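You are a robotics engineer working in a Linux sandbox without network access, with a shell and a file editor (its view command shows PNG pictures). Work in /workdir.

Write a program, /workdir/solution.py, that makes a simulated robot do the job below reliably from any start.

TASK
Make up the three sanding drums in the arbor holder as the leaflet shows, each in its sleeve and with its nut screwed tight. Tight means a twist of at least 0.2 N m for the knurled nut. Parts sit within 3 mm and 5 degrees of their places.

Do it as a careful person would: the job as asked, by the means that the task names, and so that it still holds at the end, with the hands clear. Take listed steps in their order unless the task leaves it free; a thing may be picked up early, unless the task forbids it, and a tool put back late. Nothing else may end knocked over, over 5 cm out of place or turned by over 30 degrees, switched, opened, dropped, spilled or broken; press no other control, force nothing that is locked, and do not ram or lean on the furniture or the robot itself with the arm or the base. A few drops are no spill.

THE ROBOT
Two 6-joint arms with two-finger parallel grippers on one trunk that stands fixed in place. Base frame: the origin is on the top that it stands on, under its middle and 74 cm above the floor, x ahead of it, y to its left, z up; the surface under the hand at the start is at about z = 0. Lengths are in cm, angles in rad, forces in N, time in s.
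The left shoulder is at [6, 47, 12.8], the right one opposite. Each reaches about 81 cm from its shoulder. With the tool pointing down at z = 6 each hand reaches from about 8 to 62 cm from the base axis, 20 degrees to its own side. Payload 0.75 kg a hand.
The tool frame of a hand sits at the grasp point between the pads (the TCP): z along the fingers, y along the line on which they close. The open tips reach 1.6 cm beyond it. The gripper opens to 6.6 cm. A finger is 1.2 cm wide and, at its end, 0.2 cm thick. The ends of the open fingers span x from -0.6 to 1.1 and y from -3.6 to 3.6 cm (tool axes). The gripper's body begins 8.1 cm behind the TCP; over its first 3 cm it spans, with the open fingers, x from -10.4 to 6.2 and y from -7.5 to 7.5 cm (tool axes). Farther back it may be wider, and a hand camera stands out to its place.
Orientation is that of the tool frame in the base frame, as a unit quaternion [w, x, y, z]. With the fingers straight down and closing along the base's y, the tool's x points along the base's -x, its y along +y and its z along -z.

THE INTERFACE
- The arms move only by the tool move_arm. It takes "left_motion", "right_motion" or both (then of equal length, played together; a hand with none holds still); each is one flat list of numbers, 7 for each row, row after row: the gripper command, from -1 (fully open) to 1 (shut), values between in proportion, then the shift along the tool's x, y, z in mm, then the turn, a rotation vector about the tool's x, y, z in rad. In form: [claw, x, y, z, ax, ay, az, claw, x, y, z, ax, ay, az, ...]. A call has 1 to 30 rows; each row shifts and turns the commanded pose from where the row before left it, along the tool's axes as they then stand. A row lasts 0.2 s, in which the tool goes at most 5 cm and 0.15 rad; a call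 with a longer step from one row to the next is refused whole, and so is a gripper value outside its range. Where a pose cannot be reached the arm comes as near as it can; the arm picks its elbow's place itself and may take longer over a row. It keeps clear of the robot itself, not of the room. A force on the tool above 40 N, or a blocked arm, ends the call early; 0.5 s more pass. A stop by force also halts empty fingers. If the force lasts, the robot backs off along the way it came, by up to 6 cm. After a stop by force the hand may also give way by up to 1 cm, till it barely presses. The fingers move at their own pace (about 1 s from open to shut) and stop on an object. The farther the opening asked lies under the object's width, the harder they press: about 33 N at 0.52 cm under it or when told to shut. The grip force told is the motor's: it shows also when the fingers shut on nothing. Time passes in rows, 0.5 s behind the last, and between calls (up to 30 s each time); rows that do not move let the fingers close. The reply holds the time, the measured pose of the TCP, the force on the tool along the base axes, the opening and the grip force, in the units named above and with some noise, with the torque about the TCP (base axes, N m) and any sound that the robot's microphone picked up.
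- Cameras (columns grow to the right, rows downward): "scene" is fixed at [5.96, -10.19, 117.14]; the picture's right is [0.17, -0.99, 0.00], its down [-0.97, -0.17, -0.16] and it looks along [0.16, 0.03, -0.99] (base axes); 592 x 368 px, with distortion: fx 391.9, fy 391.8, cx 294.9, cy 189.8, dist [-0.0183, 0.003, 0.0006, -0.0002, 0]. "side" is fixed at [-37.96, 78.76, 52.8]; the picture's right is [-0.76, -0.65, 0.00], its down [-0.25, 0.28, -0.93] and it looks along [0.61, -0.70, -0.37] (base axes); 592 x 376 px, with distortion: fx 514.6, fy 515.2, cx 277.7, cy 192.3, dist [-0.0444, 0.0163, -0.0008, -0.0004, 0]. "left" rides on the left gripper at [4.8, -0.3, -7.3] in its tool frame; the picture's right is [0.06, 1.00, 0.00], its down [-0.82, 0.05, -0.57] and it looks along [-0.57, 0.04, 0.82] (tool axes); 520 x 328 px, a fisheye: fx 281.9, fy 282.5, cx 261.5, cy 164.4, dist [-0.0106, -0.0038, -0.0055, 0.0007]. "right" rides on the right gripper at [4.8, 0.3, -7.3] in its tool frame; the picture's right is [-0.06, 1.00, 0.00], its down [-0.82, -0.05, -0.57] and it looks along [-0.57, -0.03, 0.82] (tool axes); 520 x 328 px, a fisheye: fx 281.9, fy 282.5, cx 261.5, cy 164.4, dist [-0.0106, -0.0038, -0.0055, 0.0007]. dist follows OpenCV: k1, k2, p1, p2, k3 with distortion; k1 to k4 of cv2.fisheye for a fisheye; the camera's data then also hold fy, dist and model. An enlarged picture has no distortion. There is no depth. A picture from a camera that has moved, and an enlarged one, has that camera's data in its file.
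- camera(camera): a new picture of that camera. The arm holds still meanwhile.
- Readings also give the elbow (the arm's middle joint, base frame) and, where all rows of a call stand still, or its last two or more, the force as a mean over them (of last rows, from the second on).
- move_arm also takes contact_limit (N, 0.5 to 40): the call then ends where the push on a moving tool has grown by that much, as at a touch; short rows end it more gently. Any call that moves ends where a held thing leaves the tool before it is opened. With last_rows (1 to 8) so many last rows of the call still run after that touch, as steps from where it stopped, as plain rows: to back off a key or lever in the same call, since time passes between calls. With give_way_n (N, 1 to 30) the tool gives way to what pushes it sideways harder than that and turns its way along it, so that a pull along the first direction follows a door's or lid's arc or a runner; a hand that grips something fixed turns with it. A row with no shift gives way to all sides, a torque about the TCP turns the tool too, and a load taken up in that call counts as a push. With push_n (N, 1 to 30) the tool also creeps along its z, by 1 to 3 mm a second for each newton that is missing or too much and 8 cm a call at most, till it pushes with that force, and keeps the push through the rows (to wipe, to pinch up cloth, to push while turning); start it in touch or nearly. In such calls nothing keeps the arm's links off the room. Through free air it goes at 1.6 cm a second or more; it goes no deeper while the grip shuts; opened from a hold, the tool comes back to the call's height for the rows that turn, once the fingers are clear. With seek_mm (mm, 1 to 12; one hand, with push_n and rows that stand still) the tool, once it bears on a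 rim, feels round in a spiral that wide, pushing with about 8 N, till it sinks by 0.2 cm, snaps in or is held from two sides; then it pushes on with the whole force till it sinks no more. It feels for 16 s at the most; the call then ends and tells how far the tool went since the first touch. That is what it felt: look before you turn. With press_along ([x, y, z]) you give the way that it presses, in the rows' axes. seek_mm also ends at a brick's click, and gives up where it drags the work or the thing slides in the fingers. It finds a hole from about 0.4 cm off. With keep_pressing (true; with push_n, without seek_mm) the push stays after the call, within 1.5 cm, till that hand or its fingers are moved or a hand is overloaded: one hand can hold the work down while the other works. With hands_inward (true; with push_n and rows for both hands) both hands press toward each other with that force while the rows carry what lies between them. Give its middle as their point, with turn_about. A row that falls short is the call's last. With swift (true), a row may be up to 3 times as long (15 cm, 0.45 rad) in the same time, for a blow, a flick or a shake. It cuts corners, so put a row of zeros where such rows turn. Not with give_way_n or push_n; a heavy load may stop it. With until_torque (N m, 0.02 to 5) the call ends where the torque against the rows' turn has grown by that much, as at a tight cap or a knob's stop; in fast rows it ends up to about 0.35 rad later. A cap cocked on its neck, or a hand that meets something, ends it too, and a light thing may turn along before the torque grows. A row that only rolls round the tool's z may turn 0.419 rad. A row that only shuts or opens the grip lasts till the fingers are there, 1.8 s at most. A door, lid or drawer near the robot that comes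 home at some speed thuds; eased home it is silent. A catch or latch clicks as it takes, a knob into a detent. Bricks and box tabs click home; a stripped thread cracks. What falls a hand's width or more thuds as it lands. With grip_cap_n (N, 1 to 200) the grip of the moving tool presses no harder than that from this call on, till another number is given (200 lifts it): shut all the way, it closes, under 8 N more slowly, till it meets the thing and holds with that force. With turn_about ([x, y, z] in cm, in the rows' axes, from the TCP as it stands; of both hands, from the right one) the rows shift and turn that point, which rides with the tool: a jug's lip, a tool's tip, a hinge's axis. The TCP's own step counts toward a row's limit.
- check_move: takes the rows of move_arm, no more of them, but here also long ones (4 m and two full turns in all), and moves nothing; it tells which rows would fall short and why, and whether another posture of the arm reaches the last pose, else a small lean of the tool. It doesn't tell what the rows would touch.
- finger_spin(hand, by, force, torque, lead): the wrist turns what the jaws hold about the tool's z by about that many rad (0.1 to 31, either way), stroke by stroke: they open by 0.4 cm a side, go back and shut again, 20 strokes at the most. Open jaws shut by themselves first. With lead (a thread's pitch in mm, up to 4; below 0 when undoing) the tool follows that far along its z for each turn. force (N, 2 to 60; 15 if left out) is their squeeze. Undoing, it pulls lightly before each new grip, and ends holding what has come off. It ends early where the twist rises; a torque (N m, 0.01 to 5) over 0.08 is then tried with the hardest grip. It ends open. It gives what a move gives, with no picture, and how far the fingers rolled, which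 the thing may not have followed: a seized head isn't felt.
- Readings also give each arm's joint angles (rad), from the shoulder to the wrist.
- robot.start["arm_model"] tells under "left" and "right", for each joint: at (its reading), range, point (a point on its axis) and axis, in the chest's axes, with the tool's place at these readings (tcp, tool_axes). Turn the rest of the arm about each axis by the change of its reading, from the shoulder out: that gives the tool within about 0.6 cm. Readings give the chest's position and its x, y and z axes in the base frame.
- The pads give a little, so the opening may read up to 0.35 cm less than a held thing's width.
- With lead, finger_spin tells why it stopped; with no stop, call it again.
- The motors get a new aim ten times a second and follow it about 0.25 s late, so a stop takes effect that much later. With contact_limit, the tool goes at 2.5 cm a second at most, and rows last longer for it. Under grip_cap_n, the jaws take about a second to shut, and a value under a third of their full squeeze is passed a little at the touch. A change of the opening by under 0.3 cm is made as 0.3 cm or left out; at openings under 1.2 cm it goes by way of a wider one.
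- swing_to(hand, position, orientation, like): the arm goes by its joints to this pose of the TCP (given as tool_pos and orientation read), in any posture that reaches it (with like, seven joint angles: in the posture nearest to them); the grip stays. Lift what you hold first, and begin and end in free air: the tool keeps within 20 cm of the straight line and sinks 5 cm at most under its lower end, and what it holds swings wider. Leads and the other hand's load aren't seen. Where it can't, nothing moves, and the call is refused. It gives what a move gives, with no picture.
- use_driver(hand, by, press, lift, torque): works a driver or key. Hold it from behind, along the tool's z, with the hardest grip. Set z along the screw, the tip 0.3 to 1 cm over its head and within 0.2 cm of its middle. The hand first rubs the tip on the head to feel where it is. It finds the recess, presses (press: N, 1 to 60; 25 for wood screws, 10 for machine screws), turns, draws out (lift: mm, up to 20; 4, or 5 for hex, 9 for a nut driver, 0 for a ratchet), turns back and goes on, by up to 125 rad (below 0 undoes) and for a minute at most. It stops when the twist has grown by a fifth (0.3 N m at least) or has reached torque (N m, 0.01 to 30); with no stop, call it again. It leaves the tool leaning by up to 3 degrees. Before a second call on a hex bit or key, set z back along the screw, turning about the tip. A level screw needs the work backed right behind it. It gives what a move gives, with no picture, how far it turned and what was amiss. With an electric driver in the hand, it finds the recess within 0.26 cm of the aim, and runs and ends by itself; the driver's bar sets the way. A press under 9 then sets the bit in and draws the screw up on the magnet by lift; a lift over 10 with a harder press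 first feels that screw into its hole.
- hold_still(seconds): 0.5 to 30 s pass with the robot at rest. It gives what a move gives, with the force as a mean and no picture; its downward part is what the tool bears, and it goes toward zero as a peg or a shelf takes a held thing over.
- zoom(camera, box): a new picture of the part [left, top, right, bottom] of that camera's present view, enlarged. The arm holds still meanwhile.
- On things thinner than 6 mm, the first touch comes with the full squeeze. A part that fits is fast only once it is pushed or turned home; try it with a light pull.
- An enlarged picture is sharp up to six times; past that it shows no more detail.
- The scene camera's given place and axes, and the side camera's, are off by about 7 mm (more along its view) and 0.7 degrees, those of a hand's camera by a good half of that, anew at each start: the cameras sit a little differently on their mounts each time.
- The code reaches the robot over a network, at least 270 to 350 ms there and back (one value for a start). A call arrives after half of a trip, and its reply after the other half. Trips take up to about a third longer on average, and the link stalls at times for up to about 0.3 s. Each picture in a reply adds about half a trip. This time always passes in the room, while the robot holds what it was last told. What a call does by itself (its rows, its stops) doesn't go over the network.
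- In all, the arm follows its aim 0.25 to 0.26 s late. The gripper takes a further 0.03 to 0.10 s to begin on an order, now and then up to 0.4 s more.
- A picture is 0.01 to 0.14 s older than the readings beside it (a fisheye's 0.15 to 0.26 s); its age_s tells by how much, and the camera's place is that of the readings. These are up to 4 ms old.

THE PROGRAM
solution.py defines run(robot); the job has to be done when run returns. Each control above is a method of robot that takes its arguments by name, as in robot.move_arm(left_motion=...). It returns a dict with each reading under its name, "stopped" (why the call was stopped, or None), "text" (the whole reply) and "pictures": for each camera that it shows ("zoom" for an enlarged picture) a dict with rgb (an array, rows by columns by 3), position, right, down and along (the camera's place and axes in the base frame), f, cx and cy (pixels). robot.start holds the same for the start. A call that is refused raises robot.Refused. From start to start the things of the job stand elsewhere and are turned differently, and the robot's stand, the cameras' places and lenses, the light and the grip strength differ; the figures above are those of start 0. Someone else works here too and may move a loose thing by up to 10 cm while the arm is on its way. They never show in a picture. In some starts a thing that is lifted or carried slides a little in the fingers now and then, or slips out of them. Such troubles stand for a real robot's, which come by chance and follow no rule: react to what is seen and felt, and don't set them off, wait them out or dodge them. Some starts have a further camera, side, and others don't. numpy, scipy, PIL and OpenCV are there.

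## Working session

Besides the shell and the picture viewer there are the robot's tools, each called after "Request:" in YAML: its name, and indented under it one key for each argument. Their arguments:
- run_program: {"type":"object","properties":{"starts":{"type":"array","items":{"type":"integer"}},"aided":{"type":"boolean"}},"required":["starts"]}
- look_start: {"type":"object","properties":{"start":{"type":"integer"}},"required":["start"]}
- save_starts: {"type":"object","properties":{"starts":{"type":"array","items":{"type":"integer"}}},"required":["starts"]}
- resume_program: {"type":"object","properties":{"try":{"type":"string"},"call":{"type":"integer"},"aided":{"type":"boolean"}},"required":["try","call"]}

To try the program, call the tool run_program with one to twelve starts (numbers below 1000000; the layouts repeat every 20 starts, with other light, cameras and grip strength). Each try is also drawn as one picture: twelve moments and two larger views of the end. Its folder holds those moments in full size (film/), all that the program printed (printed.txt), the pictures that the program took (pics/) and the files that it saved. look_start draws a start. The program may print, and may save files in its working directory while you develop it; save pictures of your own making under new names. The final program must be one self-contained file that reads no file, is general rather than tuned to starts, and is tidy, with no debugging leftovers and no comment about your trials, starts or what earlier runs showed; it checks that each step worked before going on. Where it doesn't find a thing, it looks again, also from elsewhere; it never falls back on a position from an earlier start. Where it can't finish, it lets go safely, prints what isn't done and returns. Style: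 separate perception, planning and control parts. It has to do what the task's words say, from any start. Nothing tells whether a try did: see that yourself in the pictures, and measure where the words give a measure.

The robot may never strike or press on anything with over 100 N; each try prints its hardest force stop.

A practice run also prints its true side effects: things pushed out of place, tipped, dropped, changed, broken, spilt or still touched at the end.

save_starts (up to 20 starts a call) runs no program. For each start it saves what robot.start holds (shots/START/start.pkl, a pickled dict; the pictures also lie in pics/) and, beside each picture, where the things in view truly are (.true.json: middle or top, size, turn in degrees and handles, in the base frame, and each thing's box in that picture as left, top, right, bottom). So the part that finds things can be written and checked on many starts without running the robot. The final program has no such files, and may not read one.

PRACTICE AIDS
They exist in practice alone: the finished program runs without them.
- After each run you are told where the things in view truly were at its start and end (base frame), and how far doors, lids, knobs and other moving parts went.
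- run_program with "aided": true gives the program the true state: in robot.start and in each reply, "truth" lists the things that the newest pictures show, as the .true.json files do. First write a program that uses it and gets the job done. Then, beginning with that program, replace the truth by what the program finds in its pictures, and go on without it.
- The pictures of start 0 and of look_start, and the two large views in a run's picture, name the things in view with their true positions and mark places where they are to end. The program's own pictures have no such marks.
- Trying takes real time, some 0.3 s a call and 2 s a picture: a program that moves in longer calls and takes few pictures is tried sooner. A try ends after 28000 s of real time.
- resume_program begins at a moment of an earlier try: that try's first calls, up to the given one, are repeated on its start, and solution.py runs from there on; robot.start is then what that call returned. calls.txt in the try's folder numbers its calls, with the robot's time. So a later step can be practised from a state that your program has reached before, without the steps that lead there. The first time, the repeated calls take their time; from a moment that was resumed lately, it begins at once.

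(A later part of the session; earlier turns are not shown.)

```bash
cd /workdir && wc -l src/*.py dev/*.py && cat build.py && cat src/a_base.py src/b_shapes.py
```

```text
   126 src/a_base.py
   296 src/b_shapes.py
   251 src/c_vision.py
   143 src/d_arm.py
   149 src/e_survey.py
   244 src/f_plan.py
   217 src/g_hand.py
   186 src/h_job.py
    20 dev/ba1.py
    29 dev/cal1.py
    40 dev/cal2.py
    10 dev/calls.py
    37 dev/cam.py
    19 dev/e1.py
    24 dev/e2.py
    34 dev/e3.py
    47 dev/e4.py
    59 dev/fit.py
    62 dev/harness.py
    25 dev/kin.py
    40 dev/lib.py
    38 dev/load.py
    16 dev/plot.py
    25 dev/replay.py
     5 dev/resume.py
     7 dev/spy.py
    22 dev/t1.py
    18 dev/t10.py
    21 dev/t11.py
    14 dev/t12.py
     4 dev/t13.py
    11 dev/t14.py
     4 dev/t15.py
    20 dev/t16.py
    10 dev/t17.py
     4 dev/t18.py
    23 dev/t2.py
    28 dev/t3.py
     9 dev/t4.py
    23 dev/t5.py
    27 dev/t6.py
     9 dev/t7.py
     6 dev/t8.py
    12 dev/t9.py
    11 dev/truth.py
    44 dev/x1.py
    22 dev/x2.py
    17 dev/x3.py
    14 dev/x4.py
    16 dev/x5.py
    24 dev/x6.py
    20 dev/x7.py
     6 dev/x8.py
  2588 total
"""build.py final | dev [experiment.py]: joins src/*.py into solution.py"""
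import sys,glob,re,ast
mode=sys.argv[1]
text='\n'.join(open(f).read().rstrip('\n')+'\n\n' for f in sorted(glob.glob('/workdir/src/*.py'))).rstrip('\n')+'\n'
if mode=='final':
    tree=ast.parse(text); drop=set()
    for n in ast.walk(tree):
        if isinstance(n,ast.Expr) and isinstance(n.value,ast.Call) and getattr(n.value.func,'id','') in('trace','draw'):
            drop|=set(range(n.lineno,n.end_lineno+1))
    text=''.join(l for k,l in enumerate(text.splitlines(True),1) if k not in drop)
    ast.parse(text)
else:
    for f in sys.argv[2:]: text+='\n\n'+open(f).read()
    text+='\n\n'+open('/workdir/dev/harness.py').read()
open('/workdir/solution.py','w').write(text)
print(len(text.splitlines()),'lines')
"""Makes up three sanding drums in the arbor holder: arbors, drums, sleeves, nuts.

Lengths are in cm and angles in rad.  The world frame is the base frame as the scene camera
sees it; each arm is calibrated against the holder, which is screwed to the table.
"""
import itertools
import math
from dataclasses import dataclass, field, replace

import cv2
import numpy as np
from scipy.optimize import least_squares
from scipy.spatial import ConvexHull
from scipy.spatial.transform import Rotation

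# ======================================================================================
# Geometry
# ======================================================================================

UP = np.array([0.0, 0.0, 1.0])
SIDES = ('left', 'right')


def rot_x(angle):
    c, s = math.cos(angle), math.sin(angle)
    return np.array([[1, 0, 0], [0, c, -s], [0, s, c]])


def rot_y(angle):
    c, s = math.cos(angle), math.sin(angle)
    return np.array([[c, 0, s], [0, 1, 0], [-s, 0, c]])


def rot_z(angle):
    c, s = math.cos(angle), math.sin(angle)
    return np.array([[c, -s, 0], [s, c, 0], [0, 0, 1]])


def from_rotvec(vector):
    return cv2.Rodrigues(np.array(vector, float))[0]


def to_rotvec(matrix):
    return Rotation.from_matrix(matrix).as_rotvec()


def unit(vectors):
    return vectors / (np.linalg.norm(vectors, axis=-1, keepdims=True) + 1e-12)


def wrap(angle, period=2 * math.pi):
    return (angle + period / 2) % period - period / 2


def span(half_width, step):
    """Evenly spaced values from -half_width to half_width, zero among them."""
    count = int(round(half_width / step))
    return np.arange(-count, count + 1) * step


def turn_between(start, end):
    """The shortest rotation that takes one unit vector to another."""
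    axis = np.cross(start, end)
    return from_rotvec(unit(axis) * math.atan2(np.linalg.norm(axis), start @ end))


class Pose:
    """A rigid transform: position p and axes R."""

    def __init__(self, p=(0, 0, 0), R=None):
        self.p = np.array(p, float)
        self.R = np.eye(3) if R is None else R

    def __matmul__(self, other):
        return Pose(self.p + self.R @ other.p, self.R @ other.R)

    def inverse(self):
        return Pose(-self.p @ self.R, self.R.T)

    def outer(self, points):
        """Points of this frame, given in the parent frame."""
        return np.asarray(points, float) @ self.R.T + self.p

    def inner(self, points):
        """Points of the parent frame, given in this frame."""
        return (np.asarray(points, float) - self.p) @ self.R

    def shifted(self, shift):
        return Pose(self.p + shift, self.R)

    def raised(self, height):
        return self.shifted(UP * height)

    def nudged(self, step):
        """Moved by a shift and a rotation vector, both along its own axes."""
        return self @ Pose(step[:3], from_rotvec(step[3:]))

    def step_to(self, other):
        """The nudge that leads to another pose."""
        return np.r_[self.inner(other.p), to_rotvec(self.R.T @ other.R)]

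    def towards(self, other, share):
        return self.nudged(self.step_to(other) * share)

    @property
    def yaw(self):
        return math.atan2(-self.R[0, 1], self.R[1, 1])

    @property
    def tilt(self):
        return math.acos(min(1.0, max(-1.0, self.R[2, 2])))


class Trouble(Exception):
    """A step did not work out."""


def flat_pose(x, y, z=0.0, yaw=0.0):
    return Pose((x, y, z), rot_z(yaw))


def hand_down(yaw, pitch=0.0):
    """Tool axes with the fingers down; a pitch leans the fingers away from the camera's side."""
    return rot_z(yaw) @ np.diag([-1.0, 1.0, -1.0]) @ rot_y(-pitch)


# ======================================================================================
# Shapes of the things
# ======================================================================================

ANY_EDGE, WOOD_EDGE, HOLE_EDGE = range(3)


@dataclass
class Outline:
    """Sample points on the edges of a shape, with the way along and out of each edge."""
    points: np.ndarray
    along: np.ndarray
    outward: np.ndarray
    cue: np.ndarray
    group: np.ndarray

    def __getitem__(self, keep):
        return Outline(self.points[keep], self.along[keep], self.outward[keep], self.cue[keep],
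                       self.group[keep])


def join(outlines):
    """One outline from several; each keeps a group number of its own."""
    return Outline(*(np.concatenate([getattr(o, name) for o in outlines])
                     for name in ('points', 'along', 'outward', 'cue')),
                   np.concatenate([np.full(len(o.cue), k) for k, o in enumerate(outlines)]))


def line_edge(start, end, outward, spacing, cue=ANY_EDGE, trim=0.0):
    start, end = np.array(start, float), np.array(end, float)
    count = max(2, int(np.linalg.norm(end - start) / spacing))
    share = trim + (1 - 2 * trim) * (np.arange(count) + 0.5) / count
    return Outline(start + share[:, None] * (end - start), np.tile(unit(end - start), (count, 1)),
                   np.tile(np.array(outward, float), (count, 1)), np.full(count, cue),
                   np.zeros(count, int))


def ring_edge(radius, height, spacing, cue=ANY_EDGE):
    count = max(16, int(2 * math.pi * radius / spacing))
    angle = np.arange(count) * 2 * math.pi / count
    out = np.c_[np.cos(angle), np.sin(angle), np.zeros(count)]
    return Outline(out * radius + UP * height, np.cross(UP, out), out, np.full(count, cue),
                   np.zeros(count, int))


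def hexagon(apothem, height, turn=0.0):
    """Corners of a hexagon; unturned, a corner lies on the x axis."""
    angle = turn + np.arange(7) * math.pi / 3
    radius = apothem / math.cos(math.pi / 6)
    return np.c_[radius * np.cos(angle), radius * np.sin(angle), np.full(7, height)]


class Block:
    """A wooden block, perhaps with hexagonal holes in its top."""

    def __init__(self, low, high, holes=(), apothem=0.0):
        self.low, self.high = np.array(low, float), np.array(high, float)
        self.holes, self.apothem = holes, apothem
        self.spacing = 0.25

    def outline(self, eye):
        edges = []
        for axis, sides in itertools.product(range(3), itertools.product((0, 1), repeat=2)):
            start, outward, facing = self.low.copy(), np.zeros(3), []
            for other, side in zip([k for k in range(3) if k != axis], sides):
                start[other] = (self.low, self.high)[side][other]
                outward[other] = 2 * side - 1
                facing.append((eye[other] - start[other]) * outward[other] > 0)
            if facing[0] != facing[1]:
                end = start.copy()
                end[axis] = self.high[axis]
                edges.append(line_edge(start, end, outward, self.spacing, WOOD_EDGE))
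        for y in self.holes:
            corners = hexagon(self.apothem, 0.0)
            for a, b in zip(corners[:-1], corners[1:]):
                centre = np.array([0, y, self.high[2]])
                edges.append(line_edge(centre + a, centre + b, a + b, 0.2, HOLE_EDGE, 0.15))
        return join(edges)

    def hides(self, eye, points, margin):
        corners = np.array(list(itertools.product(*zip(self.low, self.high))))
        return Hull(corners).hides(eye, points, -margin)

    def distance(self, points):
        beyond = np.maximum(self.low - points, points - self.high)
        return np.linalg.norm(np.maximum(beyond, 0), axis=-1) + np.minimum(beyond.max(-1), 0)


class Turned:
    """A solid of revolution about z, with its foot at z = 0.

    profile: (height, radius) from the foot up; bore: the radius of a hole through it;
    rings: the (height, radius) of edges that show; walls: (from, to, radius) of outlines that show;
    roughness: how wavy its edges are.
    """

    def __init__(self, profile, bore=-1.0, rings=(), walls=(), spacing=0.1, roughness=0.0):
        self.heights, self.radii = np.array(profile, float).T
        self.bore, self.rings, self.walls = bore, rings, walls
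        self.spacing, self.roughness = spacing, roughness
        self.height, self.radius = self.heights[-1], self.radii.max()

    def outline(self, eye):
        edges = [ring_edge(radius, height, self.spacing) for height, radius in self.rings]
        edges += self.straight_edges(eye)
        outline = join(edges)
        return outline[~self.hides(eye, outline.points)]

    def straight_edges(self, eye):
        edges, bearing, away = [], math.atan2(eye[1], eye[0]), math.hypot(eye[0], eye[1])
        for (low, high, radius), side in itertools.product(self.walls, (-1, 1)):
            if away > radius * 1.05:
                out = rot_z(bearing + side * math.acos(radius / away))[:, 0]
                edges.append(line_edge(out * radius + UP * low, out * radius + UP * high, out,
                                       self.spacing))
        return edges

    def hides(self, eye, points, margin=-0.02):
        """Which of the points lie behind the solid, seen from the eye."""
        way = unit(eye - points)
        middle = np.maximum(np.sum((UP * self.height / 2 - points) * way, axis=1), 0)
        extent = math.hypot(self.height / 2, self.radius) + 0.3
        first = np.maximum(middle - extent, 0.05)[:, None]
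        travel = first + np.linspace(0, 1, 90) ** 1.5 * ((middle + extent)[:, None] - first)
        probes = points[:, None] + travel[..., None] * way[:, None]
        z, r = probes[..., 2], np.hypot(probes[..., 0], probes[..., 1])
        return np.any((z > -margin) & (z < self.height + margin) & (r > self.bore - margin)
                      & (r < np.interp(z, self.heights, self.radii) + margin), axis=1)

    def distance(self, points):
        radial = np.hypot(points[..., 0], points[..., 1]) - self.radius
        axial = np.maximum(-points[..., 2], points[..., 2] - self.height)
        return (np.hypot(np.maximum(radial, 0), np.maximum(axial, 0))
                + np.minimum(np.maximum(radial, axial), 0))


class Squashed:
    """A soft turned part, pressed oval along its y to this share of its width."""

    def __init__(self, shape, share):
        self.shape, self.height, self.roughness = shape, shape.height, shape.roughness
        self.scale = np.array([1.0, share, 1.0])

    def outline(self, eye):
        outline = self.shape.outline(eye / self.scale)
        outline.points *= self.scale
        outline.along *= self.scale
        return outline


class Shank:
    """The hexagonal foot of an arbor, which alone shows how the arbor is turned."""

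    @staticmethod
    def outline(eye):
        corners, edges = hexagon(SHANK_APOTHEM, SHANK_BEVEL), []
        normals = unit((corners[:-1] + corners[1:]) * (1, 1, 0))
        facing = normals @ eye > SHANK_APOTHEM
        for k, corner in enumerate(corners[:-1]):
            if facing[k] or facing[k - 1]:
                edges.append(line_edge(corner, corner + UP * (SHANK - SHANK_BEVEL), corner * (1, 1, 0), 0.06))
            if facing[k]:
                edges.append(line_edge(corner, corners[k + 1], normals[k], 0.025, trim=0.1))
        outline = join(edges)
        return outline[~ARBOR.hides(eye, outline.points, 0.03)]


class Hull:
    """The convex hull of some points."""

    def __init__(self, points):
        faces = ConvexHull(points).equations
        self.normals, self.offsets = faces[:, :3], faces[:, 3]

    def hides(self, eye, points, margin):
        start = points @ self.normals.T + self.offsets - margin
        change = (eye - points) @ self.normals.T
        crossing = -start / np.where(np.abs(change) < 1e-9, 1e-9, change)
        entry = np.where(change < 0, crossing, 0).max(axis=1)
        return np.maximum(entry, 0) < np.where(change >= 0, crossing, 1).min(axis=1)


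KINDS = ('arbor', 'drum', 'sleeve', 'nut')
SIZES = ('small', 'medium', 'large')
HOLDER_TOP = 3.16
HOLES = dict(zip(SIZES, (9.5, 0.0, -9.5)))
HOLDER = Block((-5.1, -14, 0.06), (3.9, 14, HOLDER_TOP), tuple(HOLES.values()), 0.522)
RACK = Block((-1.8, -8, 0), (1.8, 8, 2.8))
RACK_SLOTS = [Pose((0, y, 0.4)) for y in (5.5, 0.0, -5.5)]
LEAFLET = Block((0, -21, 0), (8, 21, 29.8))
LEAFLET_LEAN = 0.47

SHANK, SHANK_APOTHEM, SHANK_BEVEL = 2.4, 0.5, 0.2
COLLAR_TOP, ARBOR_HEIGHT, SHAFT_RADIUS = 2.7, 9.2, 0.4
DRUM_HEIGHT, FLANGE, SLEEVE_HEIGHT, NUT_HEIGHT = 5.3, 0.2, 5.0, 1.4
DRUM_RADII = dict(zip(SIZES, (1.25, 1.9, 2.5)))


def drum_shape(radius):
    flange, shoulder, top, bore = radius + 0.245, DRUM_HEIGHT - 0.3, radius - 0.2, 0.44
    return Turned([(0, flange), (FLANGE, flange), (FLANGE, radius), (shoulder, radius), (DRUM_HEIGHT, top)], bore,
                  [(FLANGE, flange), (FLANGE, radius), (shoulder, radius), (DRUM_HEIGHT, top), (DRUM_HEIGHT, bore)],
                  [(FLANGE, shoulder, radius)], 0.1)


def sleeve_shape(radius):
    inner, outer = radius + 0.04, radius + 0.247
    return Turned([(0, outer), (SLEEVE_HEIGHT, outer)], inner,
                  [(0, outer), (SLEEVE_HEIGHT, outer), (SLEEVE_HEIGHT, inner)],
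                  [(0, SLEEVE_HEIGHT, outer)], 0.12)


ARBOR = Turned([(0, 0.4), (SHANK_BEVEL, 0.48), (SHANK, 0.48), (SHANK, 1.1), (2.66, 1.1), (2.66, SHAFT_RADIUS),
                (8.92, SHAFT_RADIUS), (9.04, 0.31), (ARBOR_HEIGHT, 0.3)], -1.0,
               [(2.67, 1.095), (COLLAR_TOP, SHAFT_RADIUS), (7.757, SHAFT_RADIUS), (ARBOR_HEIGHT, 0.3)],
               [(COLLAR_TOP, 8.9, SHAFT_RADIUS)], 0.05)
DRUMS = {size: drum_shape(radius) for size, radius in DRUM_RADII.items()}
SLEEVES = {size: sleeve_shape(radius) for size, radius in DRUM_RADII.items()}
NUT = Turned([(0, 0.95), (0.4, 0.95), (0.4, 1.3), (1.33, 1.3), (NUT_HEIGHT, 1.23)], 0.435,
             [(0, 0.95), (0.4, 1.31), (NUT_HEIGHT, 1.23), (NUT_HEIGHT, 0.435)], [(0.4, 1.3, 1.31)], 0.07, 0.08)

MAST = [(Turned([(0, 5.2), (5, 5.2)]), Pose()),
        (Turned([(0, 3.2), (70, 3.2)]), Pose())]
ARM_BASE = Turned([(0, 10), (9, 10)])

# The gripper in its tool frame.  A finger, by sections: z, x from, x to, inner face, outer face.
FULL_GAP = 6.6
FINGER = np.array([(1.6, -0.2, 0.8, 0, 0.2), (0, -0.5, 1.1, 0.08, 0.9), (-1.5, -0.8, 1.5, 0.16, 1.6),
                   (-4, -1.6, 2.3, 0.35, 2.8), (-6.4, -2.6, 2.6, 0.8, 2.8), (-8.1, -2.6, 2.6, 0.8, 2.8)])
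GRIPPER_BLOCKS = [((-2.6, -7.5, -11.5), (2.6, 7.5, -8.1)), ((-10.4, -2.8, -15.5), (-2.6, 2.8, -9)),
                  ((2.6, -1.6, -10.5), (6.2, 1.6, -7)), ((-3.5, -3.5, -23), (3.5, 3.5, -11.5))]


def finger_points(gap, side, sections=FINGER):
    return np.array([(x, side * (gap / 2 + y), z) for z, x0, x1, y0, y1 in sections
                     for x in (x0, x1) for y in (y0, y1)])


def block_points(low, high, spacing=1.8):
    """Points all over the faces of a box."""
    ticks = [np.linspace(a, b, int((b - a) / spacing) + 2) for a, b in zip(low, high)]
    points = np.stack(np.meshgrid(*ticks), axis=-1).reshape(-1, 3)
    return points[np.any(np.isclose(points, low) | np.isclose(points, high), axis=1)]


@dataclass(eq=False)
class Part:
    """A part of the sets; the pose is that of the middle of its foot, or None while it is missing."""
    kind: str
    size: str
    shape: Turned
    pose: Pose = None
    fitted: bool = False
    mishaps: list = field(default_factory=list)

    def __str__(self):
        return f'{self.size} {self.kind}'.strip()


class Bench:
    """What is known to stand on the table."""

    def __init__(self):
        self.furniture = {}
        self.parts = [part for size in SIZES for part in (
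            Part('arbor', '', ARBOR), Part('drum', size, DRUMS[size]),
            Part('sleeve', size, SLEEVES[size]), Part('nut', '', NUT))]

    @property
    def holder(self):
        return self.furniture[HOLDER]

    def missing(self):
        return [part for part in self.parts if part.pose is None]

    def solids(self, without=()):
        return (MAST + list(self.furniture.items())
                + [(part.shape, part.pose) for part in self.parts if part.pose and part not in without])

    def clearance(self, points, without=()):
        """How far points are from all that stands on the table."""
        return np.min([shape.distance(pose.inner(points)) for shape, pose in self.solids(without)], axis=0)

    def loose(self, kind, size):
        return [part for part in self.parts
                if part.kind == kind and part.size in ('', size) and not part.fitted]

    def stack(self, size):
        return {part.kind: part for part in self.parts if part.fitted and part.size == size}

    def seat(self, kind, size):
        """Where a part of the set of this size belongs."""
        if kind == 'arbor':
            return self.holder @ Pose((0, HOLES[size], HOLDER_TOP - SHANK))
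        height = {'drum': 0.0, 'sleeve': FLANGE, 'nut': DRUM_HEIGHT}[kind]
        return self.stack(size)['arbor'].pose @ Pose(UP * (COLLAR_TOP + height))
```

```bash
cd /workdir && cat src/c_vision.py
```

```text
# ======================================================================================
# Perception: pictures and the fitting of shapes to them
# ======================================================================================

class Picture:
    """A picture with its lens; 'given' is the camera's pose as told, 'pose' the best known one."""

    def __init__(self, shot):
        self.colours = cv2.GaussianBlur(np.asarray(shot['rgb'], np.float32), (0, 0), 0.7)
        axes = np.array([shot['right'], shot['down'], shot['along']], float).T
        self.given = self.pose = Pose(shot['position'], Rotation.from_matrix(axes).as_matrix())
        self.focal = np.array([shot['f'], shot.get('fy', shot['f'])], float)
        self.centre = np.array([shot['cx'], shot['cy']], float)
        self.size = np.array(self.colours.shape[1::-1])
        self.fisheye = shot.get('model') == 'fisheye'
        self.dist = shot.get('dist')
        self.screens, self.grains = [], {}
        colours = self.colours[::4, ::4].reshape(-1, 3)
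        self.table = np.median(colours[warmth(colours) < np.percentile(warmth(colours), 6) + 0.06], axis=0)

    def tint(self, colours):
        """How much warmer colours are than the table, which is the bluest thing in view."""
        return warmth(colours) - warmth(self.table)

    def project(self, points):
        local = self.pose.inner(points)
        x, y, z = local[..., 0], local[..., 1], local[..., 2]
        if self.fisheye:
            radius = np.hypot(x, y) + 1e-9
            angle = np.minimum(np.arctan2(radius, z), 1.5)
            gain = angle * np.polyval([*self.dist[::-1], 1], angle ** 2) / radius
            x, y = x * gain, y * gain
        else:
            x, y = x / np.maximum(z, 1e-3), y / np.maximum(z, 1e-3)
            if self.dist is not None:
                k1, k2, p1, p2, k3 = self.dist
                r2 = np.minimum(x * x + y * y, 2.0)
                gain = 1 + r2 * (k1 + r2 * (k2 + r2 * k3))
                x, y = (x * gain + 2 * p1 * x * y + p2 * (r2 + 2 * x * x),
                        y * gain + 2 * p2 * x * y + p1 * (r2 + 2 * y * y))
        return np.stack([x, y], axis=-1) * self.focal + self.centre

    def scale_at(self, point):
        """Pixels per cm at a point."""
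        return self.focal[0] / np.linalg.norm(point - self.pose.p, axis=-1)

    def holds(self, pixels, margin=0):
        return np.all((pixels >= margin) & (pixels <= self.size - 1 - margin), axis=-1)

    def sees(self, points):
        """Which points are in the picture and not behind a known thing."""
        seen = self.holds(self.project(points), 3)
        for shape, pose in self.screens:
            seen &= ~shape.hides(pose.inner(self.pose.p), pose.inner(points), 0.12)
        return seen

    def grain(self, sigma, faint):
        """The directions of the picture's edges, blurred by sigma pixels."""
        if (sigma, faint) not in self.grains:
            self.grains[sigma, faint] = cv2.GaussianBlur(edge_directions(self.colours, faint), (0, 0), sigma)
        return self.grains[sigma, faint]

    def box_round(self, points, margin):
        """The part of the picture that holds the points, for an enlargement."""
        pixels = self.project(points)
        low = np.clip(pixels.min(0) - margin, 0, self.size - 21)
        high = np.clip(pixels.max(0) + margin, low + 20, self.size)
        return [float(v) for v in (*low, *high)]


def sample(image, pixels):
    """The image's values at a two-dimensional array of pixel places."""
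    chunks = [cv2.remap(image, np.ascontiguousarray(pixels[k:k + 30000], np.float32), None,
                        cv2.INTER_LINEAR, borderMode=cv2.BORDER_REPLICATE)
              for k in range(0, len(pixels), 30000)]
    return np.concatenate(chunks)


def edge_directions(colours, faint):
    """At each pixel a vector at twice the angle of the edge's normal, about 1 long unless it is faint."""
    shades = np.log(colours + 25)
    dx, dy = (cv2.Sobel(shades, cv2.CV_32F, *order) for order in ((1, 0), (0, 1)))
    tensor = np.dstack([(dx * dx - dy * dy).sum(-1), (2 * dx * dy).sum(-1)])
    return tensor / (np.linalg.norm(tensor, axis=-1, keepdims=True) + faint)


def warmth(colours):
    """How much redder than blue colours are."""
    return (colours[..., 0] - colours[..., 2]) / (colours[..., 0] + colours[..., 2] + 10)


def edge_normals(picture, pose, outline):
    """Where the outline's points show, and the outward normals of its edges there."""
    pixels = picture.project(pose.outer(outline.points))
    along = picture.project(pose.outer(outline.points + outline.along * 0.01)) - pixels
    normals = unit(np.c_[-along[:, 1], along[:, 0]])
    out = picture.project(pose.outer(outline.points + outline.outward * 0.01)) - pixels
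    return pixels, normals * np.where(np.sum(normals * out, axis=1) < 0, -1, 1)[:, None]


def match_edges(picture, pose, outline, reach):
    """Finds, within reach (pixels) of each outline point, the edge that answers to its cue."""
    pixels, normals = edge_normals(picture, pose, outline)
    offsets = span(reach + 4, 0.5)
    places = pixels[:, None] + offsets[:, None] * normals[:, None]
    along = np.c_[-normals[:, 1], normals[:, 0]][:, None]
    profile = sum(sample(picture.colours, places + k * along) for k in (-1, 0, 1)) / 3
    inside, outside = profile[:, :-12], profile[:, 12:]
    step = profile[:, 8:-4] - profile[:, 4:-8]
    offsets, places = offsets[6:-6], places[:, 6:-6]
    cue = outline.cue[:, None]
    brighter = step.mean(-1)
    strength = np.select([cue == ANY_EDGE, cue == WOOD_EDGE],
                         [np.linalg.norm(step, axis=-1) / math.sqrt(3), -brighter], brighter)
    fitting = np.select(
        [cue == WOOD_EDGE, cue == HOLE_EDGE],
        [(picture.tint(inside) > 0.17) & (picture.tint(outside) < 0.1) & (warmth(inside) > warmth(outside) + 0.13),
         inside.mean(-1) < 0.6 * outside.mean(-1)], True)
    before, here, after = strength[:, :-2], strength[:, 1:-1], strength[:, 2:]
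    level = (inside.mean(-1) + outside.mean(-1))[:, 1:-1] / 2
    peak = ((here >= before) & (here > after) & (here > 2.0 + 0.025 * level) & fitting[:, 1:-1]
            & picture.holds(places[:, 1:-1], 3))
    merit = np.where(peak, np.sqrt(np.abs(here)) / (1 + (offsets[1:-1] / reach) ** 2), 0)
    rows, best = np.arange(len(pixels)), merit.argmax(axis=1)
    a, b, c = before[rows, best], here[rows, best], after[rows, best]
    offset = offsets[1:-1][best] + 0.25 * np.clip((a - c) / (a - 2 * b + c - 1e-6), -1, 1)
    return pixels + normals * offset[:, None], normals, peak[rows, best]


@dataclass
class Fit:
    """A fitted pose, what the pictures alone tell about it, and how well they bear it out."""
    pose: Pose
    information: np.ndarray
    gradient: np.ndarray
    expected: int
    found: int

    @property
    def support(self):
        return self.found / max(self.expected, 1)


def visible_outline(picture, shape, pose):
    outline = shape.outline(pose.inner(picture.pose.p))
    return outline[picture.sees(pose.outer(outline.points))]


def fit_shape(pictures, shape, start, spread, reaches, prior=None):
    """Fits a shape's pose to the edges in the pictures.

    spread: how far the pose may be from the prior (six sigmas along the shape's axes, or a
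    covariance); reaches: how far (cm) edges are looked for, round by round.
    """
    spread = np.asarray(spread, float)
    stiffness = np.linalg.inv(spread if spread.ndim == 2 else np.diag(spread ** 2))
    prior, pose = prior or start, start
    fit = Fit(pose, np.zeros((6, 6)), np.zeros(6), 0, 0)
    for reach in reaches:
        matches, expected = [], 0
        for picture in pictures:
            outline = visible_outline(picture, shape, pose)
            if len(outline.cue):
                scale = np.median(picture.scale_at(pose.outer(outline.points)))
                width = max(2.0, reach * scale)
                edges, normals, found = match_edges(picture, pose, outline, width)
                matches.append((picture, outline.points[found], edges[found], normals[found], width))
                expected += len(found)
        if sum(len(m[1]) for m in matches) < 8:
            return Fit(pose, np.zeros((6, 6)), np.zeros(6), expected, 0)
        widths = np.concatenate([np.full(len(m[1]), m[4]) for m in matches])

        def misses(at):
            return np.concatenate([np.sum((pic.project(at.outer(points)) - edges) * normals, axis=1)
                                   for pic, points, edges, normals, _ in matches])

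        for _ in range(4):
            miss = misses(pose)
            slope = np.stack([misses(pose.nudged(k * 1e-4)) - miss for k in np.eye(6)], 1) * 1e4
            weight = 1 / (1 + (miss / (0.25 * widths)) ** 2) / (0.35 * widths) ** 2
            information, gradient = slope.T @ (slope * weight[:, None]), slope.T @ (miss * weight)
            step = np.linalg.solve(information + stiffness, stiffness @ pose.step_to(prior) - gradient)
            pose = pose.nudged(step)
        close = np.abs(miss + slope @ step) < np.maximum(1.0, 0.4 * widths)
        fit = Fit(pose, information, gradient + information @ step, expected, int(close.sum()))
    return fit


def edge_scores(picture, shape, pose, steps, blur, faint=0.15):
    """How well the shape's edges lie on the picture's, for each nudge of the pose."""
    outline = visible_outline(picture, shape, pose)
    if len(outline.cue) < 10:
        return np.zeros(len(steps))
    outline = outline[::max(1, len(outline.cue) // 150)]
    _, normals = edge_normals(picture, pose, outline)
    sigma = max(0.6, blur * np.median(picture.scale_at(pose.outer(outline.points))))
    tensor = picture.grain(round(sigma, 1), faint)
    doubled = np.c_[normals[:, 0] ** 2 - normals[:, 1] ** 2, 2 * normals[:, 0] * normals[:, 1]]
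    pixels = picture.project(pose.outer(nudge_points(outline.points, steps)))
    return np.mean(np.sum(sample(tensor, pixels) * doubled, axis=-1) * picture.holds(pixels), axis=1)


def nudge_points(points, steps):
    """The points as they lie after each of the nudges."""
    turns = Rotation.from_rotvec(steps[:, 3:]).as_matrix()
    return np.einsum('kij,nj->kni', turns, points) + steps[:, None, :3]


def nudge_grid(x=(0,), y=(0,), z=(0,), about_x=(0,), about_y=(0,), about_z=(0,)):
    return np.stack(np.meshgrid(x, y, z, about_x, about_y, about_z), axis=-1).reshape(-1, 6).astype(float)


def best_fit(picture, shape, guess, steps, blur, spread, tries=3):
    """Searches the nudges of a guess for the shape, and fits it at the most promising ones."""
    scores, fits = edge_scores(picture, shape, guess, steps, blur), []
    ends = nudge_points(np.array([UP * 0, UP * shape.height]), steps)
    for _ in range(tries):
        best = int(scores.argmax())
        fits.append(fit_shape([picture], shape, guess.nudged(steps[best]), spread,
                              np.maximum((2 * blur, blur, 0.05, 0.03), shape.roughness), prior=guess))
        scores[np.linalg.norm(ends - ends[best], axis=-1).max(axis=1) < 2.5 * blur] = -1
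    return max(fits, key=lambda fit: fit.found)


def locate_standing(picture, shape, guess, reach, height_doubt=0.15, lean_doubt=0.004):
    """Fits a part that stands upright within reach of a guess."""
    step = max(0.06, reach / 20)
    steps = nudge_grid(x=span(reach, step), y=span(reach, step))
    return best_fit(picture, shape, guess, steps, step,
                    (reach, reach, height_doubt, lean_doubt, lean_doubt, 1e-4))


def locate_held(picture, shape, guess, pivot):
    """Fits a part between the fingers, which close along its y at the pivot's height."""
    swing = np.eye(6)
    swing[0, 4], swing[1, 3] = -pivot, pivot
    steps = nudge_grid(x=span(0.4, 0.1), z=span(0.8, 0.1), about_y=span(0.21, 0.03)) @ swing.T
    spread = swing @ np.diag(np.square((0.2, 0.04, 0.2, 0.008, 0.08, 1e-4))) @ swing.T
    return best_fit(picture, shape, guess, steps, 0.08, spread)


SHANK_TURNS = np.radians(np.arange(-30, 30, 1.5))


def shank_scores(picture, pose):
    """How well a held arbor's hexagon shows at each of the turns."""
    scores = []
    for turn in SHANK_TURNS:
        steps = nudge_grid(y=span(0.02, 0.01), z=span(0.12, 0.02)) @ np.kron(np.eye(2), rot_z(turn))
        scores.append(edge_scores(picture, Shank, pose.nudged((0, 0, 0, 0, 0, turn)), steps, 0.0, 0.02).max())
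    return np.array(scores)
```

```bash
cd /workdir && cat src/d_arm.py src/e_survey.py
```

```text
# ======================================================================================
# Perception: where an arm and its camera truly are
# ======================================================================================

class Linkage:
    """The kinematics of one arm as its motors read it, with six joint angles."""

    MOVING = [0, 1, 3, 4, 5, 6]
    FLANGE = np.array([[0.0, 0, 1], [0, 1, 0], [-1, 0, 0]])

    def __init__(self, start, side):
        model = start['arm_model'][side]
        points, axes = np.array(model['point']), np.array(model['axis'])
        at = np.array(model['at'])[self.MOVING]
        mirror = np.sign(axes[0, 2])
        self.signs = np.array([mirror, 1, 1, mirror, 1, mirror])
        self.limits = np.sort(np.array(model['range'])[self.MOVING] * self.signs[:, None], axis=1)
        self.shoulder = points[1] + np.array(start['chest position'])
        self.upper_arm = (points[3] - points[1]) @ (rot_z(at[0] * mirror) @ rot_y(at[1]))
        self.forearm = np.linalg.norm(points[5] - points[3])
        self.hand = np.linalg.norm(np.array(model['tcp']) - points[5])
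        self.upper_length = np.linalg.norm(self.upper_arm)
        self.crank = math.atan2(self.upper_arm[0], self.upper_arm[2])

    def elbow(self, q):
        return self.shoulder + rot_z(q[0]) @ rot_y(q[1]) @ self.upper_arm

    def tool(self, q):
        forearm = rot_z(q[0]) @ rot_y(q[1] + q[2] - math.pi / 2)
        axes = forearm @ rot_x(q[3]) @ rot_y(q[4]) @ rot_x(q[5]) @ self.FLANGE
        return Pose(self.elbow(q) + forearm[:, 0] * self.forearm + axes[:, 2] * self.hand, axes)

    def joints(self, tool):
        """The elbow-up joint angles of a tool pose, or None out of reach."""
        wrist = tool.p - tool.R[:, 2] * self.hand - self.shoulder
        out, far, upper = math.hypot(wrist[0], wrist[1]), np.linalg.norm(wrist), self.upper_length
        if not 5 < far < upper + self.forearm:
            return None
        lean = (math.atan2(out, wrist[2])
                - math.acos((upper ** 2 + far ** 2 - self.forearm ** 2) / (2 * upper * far)))
        waist, lift = math.atan2(wrist[1], wrist[0]), lean - self.crank
        bend = math.atan2(out - upper * math.sin(lean), wrist[2] - upper * math.cos(lean)) - lift
        m = (rot_z(waist) @ rot_y(lift + bend - math.pi / 2)).T @ tool.R @ self.FLANGE.T
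        return np.array([waist, lift, bend, math.atan2(m[1, 0], -m[2, 0]),
                         math.acos(min(1.0, max(-1.0, m[0, 0]))), math.atan2(m[0, 1], m[0, 2])])

    def jacobian(self, q, point=(0, 0, 0)):
        """How a point that rides with the tool moves with each joint."""
        here = self.tool(q).outer(point)
        return np.array([self.tool(q + k * 1e-5).outer(point) - here for k in np.eye(6)]).T * 1e5

    def read(self, angles, position):
        """Joint angles from a reading, sharpened by the more finely read tool position."""
        q = np.array(angles)[self.MOVING] * self.signs
        slope = self.jacobian(q)
        return q + slope.T @ np.linalg.solve(slope @ slope.T + 150 * np.eye(3),
                                             np.array(position) - self.tool(q).p)


class Calibration:
    """The true poses of a tool and its camera, from the joint readings.

    The unknowns are the pose of the arm's foot, the joints' zero errors, the sag of the links
    and the seat of the camera.  They are fitted to all views of the holder so far.
    """

    FOOT, ZEROS, SEAT, SAG = slice(0, 6), slice(6, 12), slice(12, 18), slice(18, 21)
    SPREAD = np.r_[2.0, 2.0, 0.5, 0.005, 0.005, 0.03, 0.001, 0.02, 0.02, 0.06, 0.06, 0.06,
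                   0.5, 0.5, 0.5, 0.008, 0.008, 0.008, 0.01, 0.01, 0.01]
    SCATTER = np.diag(np.r_[[0.012] * 3, [0.0005] * 3] ** 2)

    def __init__(self, linkage, mount):
        self.linkage, self.mount = linkage, mount
        self.values = np.zeros(len(self.SPREAD))
        self.covariance = np.diag(self.SPREAD ** 2)
        self.views = []

    def joint_errors(self, q, values):
        upper, fore = math.sin(q[1] + self.linkage.crank), math.sin(q[1] + q[2])
        hand = math.sin(q[1] + q[2] + q[4])
        sag = values[self.SAG]
        return values[self.ZEROS] + [0, sag[0] * (upper - 0.5), sag[1] * (fore - 1), 0, sag[2] * hand, 0]

    def foot(self, values):
        shoulder = Pose(self.linkage.shoulder)
        return shoulder.nudged(values[self.FOOT]) @ shoulder.inverse()

    def tool(self, q, values=None):
        values = self.values if values is None else values
        return self.foot(values) @ self.linkage.tool(q + self.joint_errors(q, values))

    def seat(self, values=None):
        """The camera's pose in the tool frame."""
        return self.mount.nudged((self.values if values is None else values)[self.SEAT])

    def camera(self, q, values=None):
        return self.tool(q, values) @ self.seat(values)

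    def joints(self, tool):
        """The readings at which the tool truly has this pose, or None out of reach."""
        true = self.linkage.joints(self.foot(self.values).inverse() @ tool)
        if true is None:
            return None
        return true - self.joint_errors(true - self.values[self.ZEROS], self.values)

    def joints_of(self, picture):
        return self.linkage.joints(picture.given @ self.mount.inverse())

    def spread_of(self, q, thing):
        """The covariance of where a thing that stands at a known pose seems to be."""
        seen = self.camera(q).inverse() @ thing
        slope = np.array([thing.step_to(self.camera(q, self.values + k * 1e-5) @ seen)
                          for k in np.eye(len(self.values))]).T * 1e5
        return slope @ self.covariance @ slope.T

    def add_view(self, q, holder, fit):
        """Takes in a fit of the holder, made with the camera's pose as known so far."""
        information = fit.information + 0.01 * np.eye(6)
        seen = self.camera(q).inverse() @ fit.pose
        lever = self.lever(seen)
        covariance = np.linalg.inv(information) + lever @ self.SCATTER @ lever.T
        variances, directions = np.linalg.eigh(covariance)
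        whiten = (directions / np.sqrt(np.maximum(variances, 1e-9))).T
        self.views.append((q, seen, holder, whiten, np.linalg.solve(information, fit.gradient)))
        self.refit()

    @staticmethod
    def lever(seen):
        """How a nudge of the camera shows as a nudge of a thing that it sees."""
        return np.array([seen.step_to(Pose().nudged(k * 1e-5) @ seen) for k in np.eye(6)]).T * 1e5

    def misses(self, values):
        each = [whiten @ (seen.step_to(self.camera(q, values).inverse() @ holder) + offset)
                for q, seen, holder, whiten, offset in self.views]
        return np.concatenate([*each, values / self.SPREAD])

    def refit(self):
        result = least_squares(self.misses, self.values, x_scale=self.SPREAD, loss='soft_l1',
                               f_scale=3.0, max_nfev=5)
        self.values = result.x
        self.covariance = np.linalg.inv(result.jac.T @ result.jac + np.diag(0.1 / self.SPREAD ** 2))


# ======================================================================================
# Perception: what stands on the table
# ======================================================================================

WORK_LOW, WORK_HIGH = np.array([-10.0, -58.0]), np.array([70.0, 58.0])


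def ground_grid(low, high, step, height):
    """Points of a level plane; rows run along x and columns along y."""
    xs, ys = (np.arange(a, b, step) for a, b in zip(low, high))
    return np.stack(np.meshgrid(xs, ys, [height], indexing='ij'), axis=-1)[:, :, 0]


def seen_ground(picture, height):
    """Points of the work area that lie in a picture."""
    points = ground_grid(WORK_LOW, WORK_HIGH, 1.0, height).reshape(-1, 3)
    return points[picture.holds(picture.project(points))]


def tile_boxes(picture, width=50.0, overlap=9.0):
    """Overlapping parts of a picture, each about so many cm wide, that cover the work area."""
    pixels = picture.project(seen_ground(picture, 2.0))
    scale = picture.focal[0] / picture.pose.p[2]
    size, lap = width * scale * picture.size / picture.size[0], overlap * scale
    corners = itertools.product(*(np.linspace(a, b - side, math.ceil((b - a - lap) / (side - lap)))
                                  for a, b, side in zip(pixels.min(0), pixels.max(0), size)))
    return [[float(v) for v in (*corner, *(corner + size))] for corner in corners
            if np.any(np.all(np.abs(pixels - corner - size / 2) < size / 2 - lap, axis=1))]


def find_patch(picture, mask, height, half, sides):
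    """The score and pose of the level rectangle that the mask fills best, but not beyond these sides."""
    step, gap, band = 0.25, 2, 6
    rows, columns = (int(round(h / step)) for h in half)
    boxes = {'inside': (-rows, rows, -columns, columns),
             'near': (-rows - gap - band, -rows - gap, -columns, columns),
             'far': (rows + gap, rows + gap + band, -columns, columns),
             'right': (-rows, rows, -columns - gap - band, -columns - gap),
             'left': (-rows, rows, columns + gap, columns + gap + band)}
    edge_x, edge_y = rows + gap + band, columns + gap + band
    grid, best = ground_grid(WORK_LOW + (15, 0), WORK_HIGH, step, height), (-1.0, None)
    for yaw in span(0.45, 0.025):
        points = flat_pose(0, 0, 0, yaw).outer(grid)
        pixels = picture.project(points)
        sums = cv2.integral(sample(mask.astype(np.float32), pixels) * picture.holds(pixels))

        def corner(x, y):
            return sums[edge_x + x:sums.shape[0] - edge_x + x, edge_y + y:sums.shape[1] - edge_y + y]

        means = {name: (corner(x1, y1) - corner(x0, y1) - corner(x1, y0) + corner(x0, y0)) / (x1 - x0) / (y1 - y0)
                 for name, (x0, x1, y0, y1) in boxes.items()}
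        beyond = np.array([means[side] for side in sides])
        scores = means['inside'] - (beyond.max(0) + beyond.mean(0)) / 2
        x, y = np.unravel_index(scores.argmax(), scores.shape)
        if scores[x, y] > best[0]:
            best = scores[x, y], flat_pose(*points[x + edge_x, y + edge_y, :2] - step / 2, 0.0, yaw)
    return best


def find_furniture(picture):
    """Rough poses of the holder, the rack and the leaflet; None for what does not show."""
    tint, light = picture.tint(picture.colours), picture.colours.sum(-1) / picture.table.sum()
    wood, paper = (tint > 0.2) & (light > 0.9), (tint > 0.06) & (light > 1.25)
    width = int(2.6 * picture.focal[0] / picture.pose.p[2]) | 1
    closed = cv2.morphologyEx(np.uint8(wood), cv2.MORPH_CLOSE, np.ones((width, width)))
    poses = []
    for block, mask in ((HOLDER, wood), (RACK, closed)):
        score, pose = find_patch(picture, mask, block.high[2] - 0.5, (block.high - block.low)[:2] / 2,
                                 ('near', 'far', 'left', 'right'))
        trace('patch', score, pose)
        poses.append(pose @ Pose(-(block.high + block.low) * (0.5, 0.5, 0)) if score > 0.45 else None)
    score, pose = find_patch(picture, paper, 0.0, (1.0, LEAFLET.high[1]), ('near', 'left', 'right'))
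    trace('patch', score, pose)
    return poses + [pose @ Pose((-1.3, 0, 0), rot_y(LEAFLET_LEAN)) if score > 0.45 else None]


def locate_block(picture, block, guess, height_doubt):
    """Fits a block that stands on the table."""
    return fit_shape([picture], block, guess, (1, 1, height_doubt, 1e-4, 1e-4, 0.05), (1.2, 0.7, 0.4, 0.2, 0.12))


def ring_kernels(radius, step):
    """Filters that answer to a circle's edge in a field of doubled edge directions."""
    x, y = np.meshgrid(*[span(radius + 2 * step, step)] * 2)
    weight = np.exp(-0.5 * ((np.hypot(x, y) - radius) / (0.6 * step)) ** 2)
    angle = 2 * np.arctan2(y, x)
    return [(weight * part(angle) / weight.sum()).astype(np.float32) for part in (np.cos, np.sin)]


def ring_peaks(picture, shapes, step=0.1):
    """(shape, foot) wherever the rings on top of one of the shapes seem to show."""
    peaks = []
    for height in {shape.height for shape in shapes}:
        ground = seen_ground(picture, height)[:, :2]
        if len(ground) < 20:
            continue
        grid = ground_grid(ground.min(0) - 1, ground.max(0) + 1, step, height)
        pixels = picture.project(grid)
        grain = edge_directions(sample(picture.colours, pixels), 0.15) * picture.holds(pixels)[..., None]
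        for shape in shapes:
            if shape.height == height:
                radii = [radius for z, radius in shape.rings if z > height - 0.35]
                scores = sum(cv2.filter2D(np.float32(grain[..., k]), -1, kernel) for radius in radii
                             for k, kernel in enumerate(ring_kernels(radius, step))) / len(radii)
                tops = np.argwhere((scores > 0.25) & (scores >= cv2.dilate(scores, np.ones((15, 15)))))
                tops = sorted(map(tuple, tops), key=lambda top: -scores[top])[:6]
                peaks += [(shape, grid[top] - UP * height) for top in tops]
    return peaks


def colours_agree(picture, part):
    """Whether a standing part has the colours of its kind on top, and the table round it."""
    def circle(radius, height=part.shape.height):
        pixels = picture.project(part.pose.outer(ring_edge(radius, height, 0.2).points))
        return sample(picture.colours, pixels[:, None])[:, 0]

    def shade(radius):
        return np.median(circle(radius).sum(-1)) / picture.table.sum()

    def tint(radius):
        return np.median(picture.tint(circle(radius)))

    if np.mean(picture.tint(circle(part.shape.radius + 0.8, 0.0)) < 0.07) < 0.25:
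        return False
    rim = max(tint(radius) for radius in part.shape.radius - np.arange(0.1, 0.45, 0.1))
    if part.kind == 'drum':
        return rim < 0.25 and tint(0.8) > 0.05 and shade(0.2) < 0.7 * shade(0.8) and shade(0.8) < 1.0
    if part.kind == 'nut':
        return tint(0.8) > 0.4 and shade(0.8) > 0.55 and shade(0.2) < 0.85 * shade(0.8)
    return rim > 0.25 and shade(part.shape.bore - 0.3) < shade(part.shape.bore + 0.1)


def find_standing(pictures, bench):
    """Looks for the missing parts where nothing else is known to be, and notes those that it finds."""
    sightings, kinds = [], {part.shape: part for part in bench.missing() if part.kind != 'arbor'}
    for picture in pictures:
        for shape, foot in ring_peaks(picture, list(kinds)):
            if bench.clearance(foot + UP * 0.7) > shape.radius - 0.6 and colours_agree(
                    picture, replace(kinds[shape], pose=Pose(foot))):
                fit = fit_shape([picture], shape, Pose(foot), (0.3, 0.3, 0.1, 1e-3, 1e-3, 1e-4),
                                (0.25, 0.15, 0.1 + shape.roughness))
                whole = len(shape.outline(fit.pose.inner(picture.pose.p)).cue)
                sightings.append((fit.found / max(fit.expected, 0.85 * whole), shape, fit.pose))
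    for support, shape, pose in sorted(sightings, key=lambda sighting: -sighting[0]):
        takers = [part for part in bench.missing() if part.shape is shape]
        if support > 0.6 and takers and bench.clearance(pose.p + UP * 0.7) > shape.radius - 0.6:
            takers[0].pose = pose
            trace('found', takers[0], pose.p, support)
    _Dev.sightings = sightings
```

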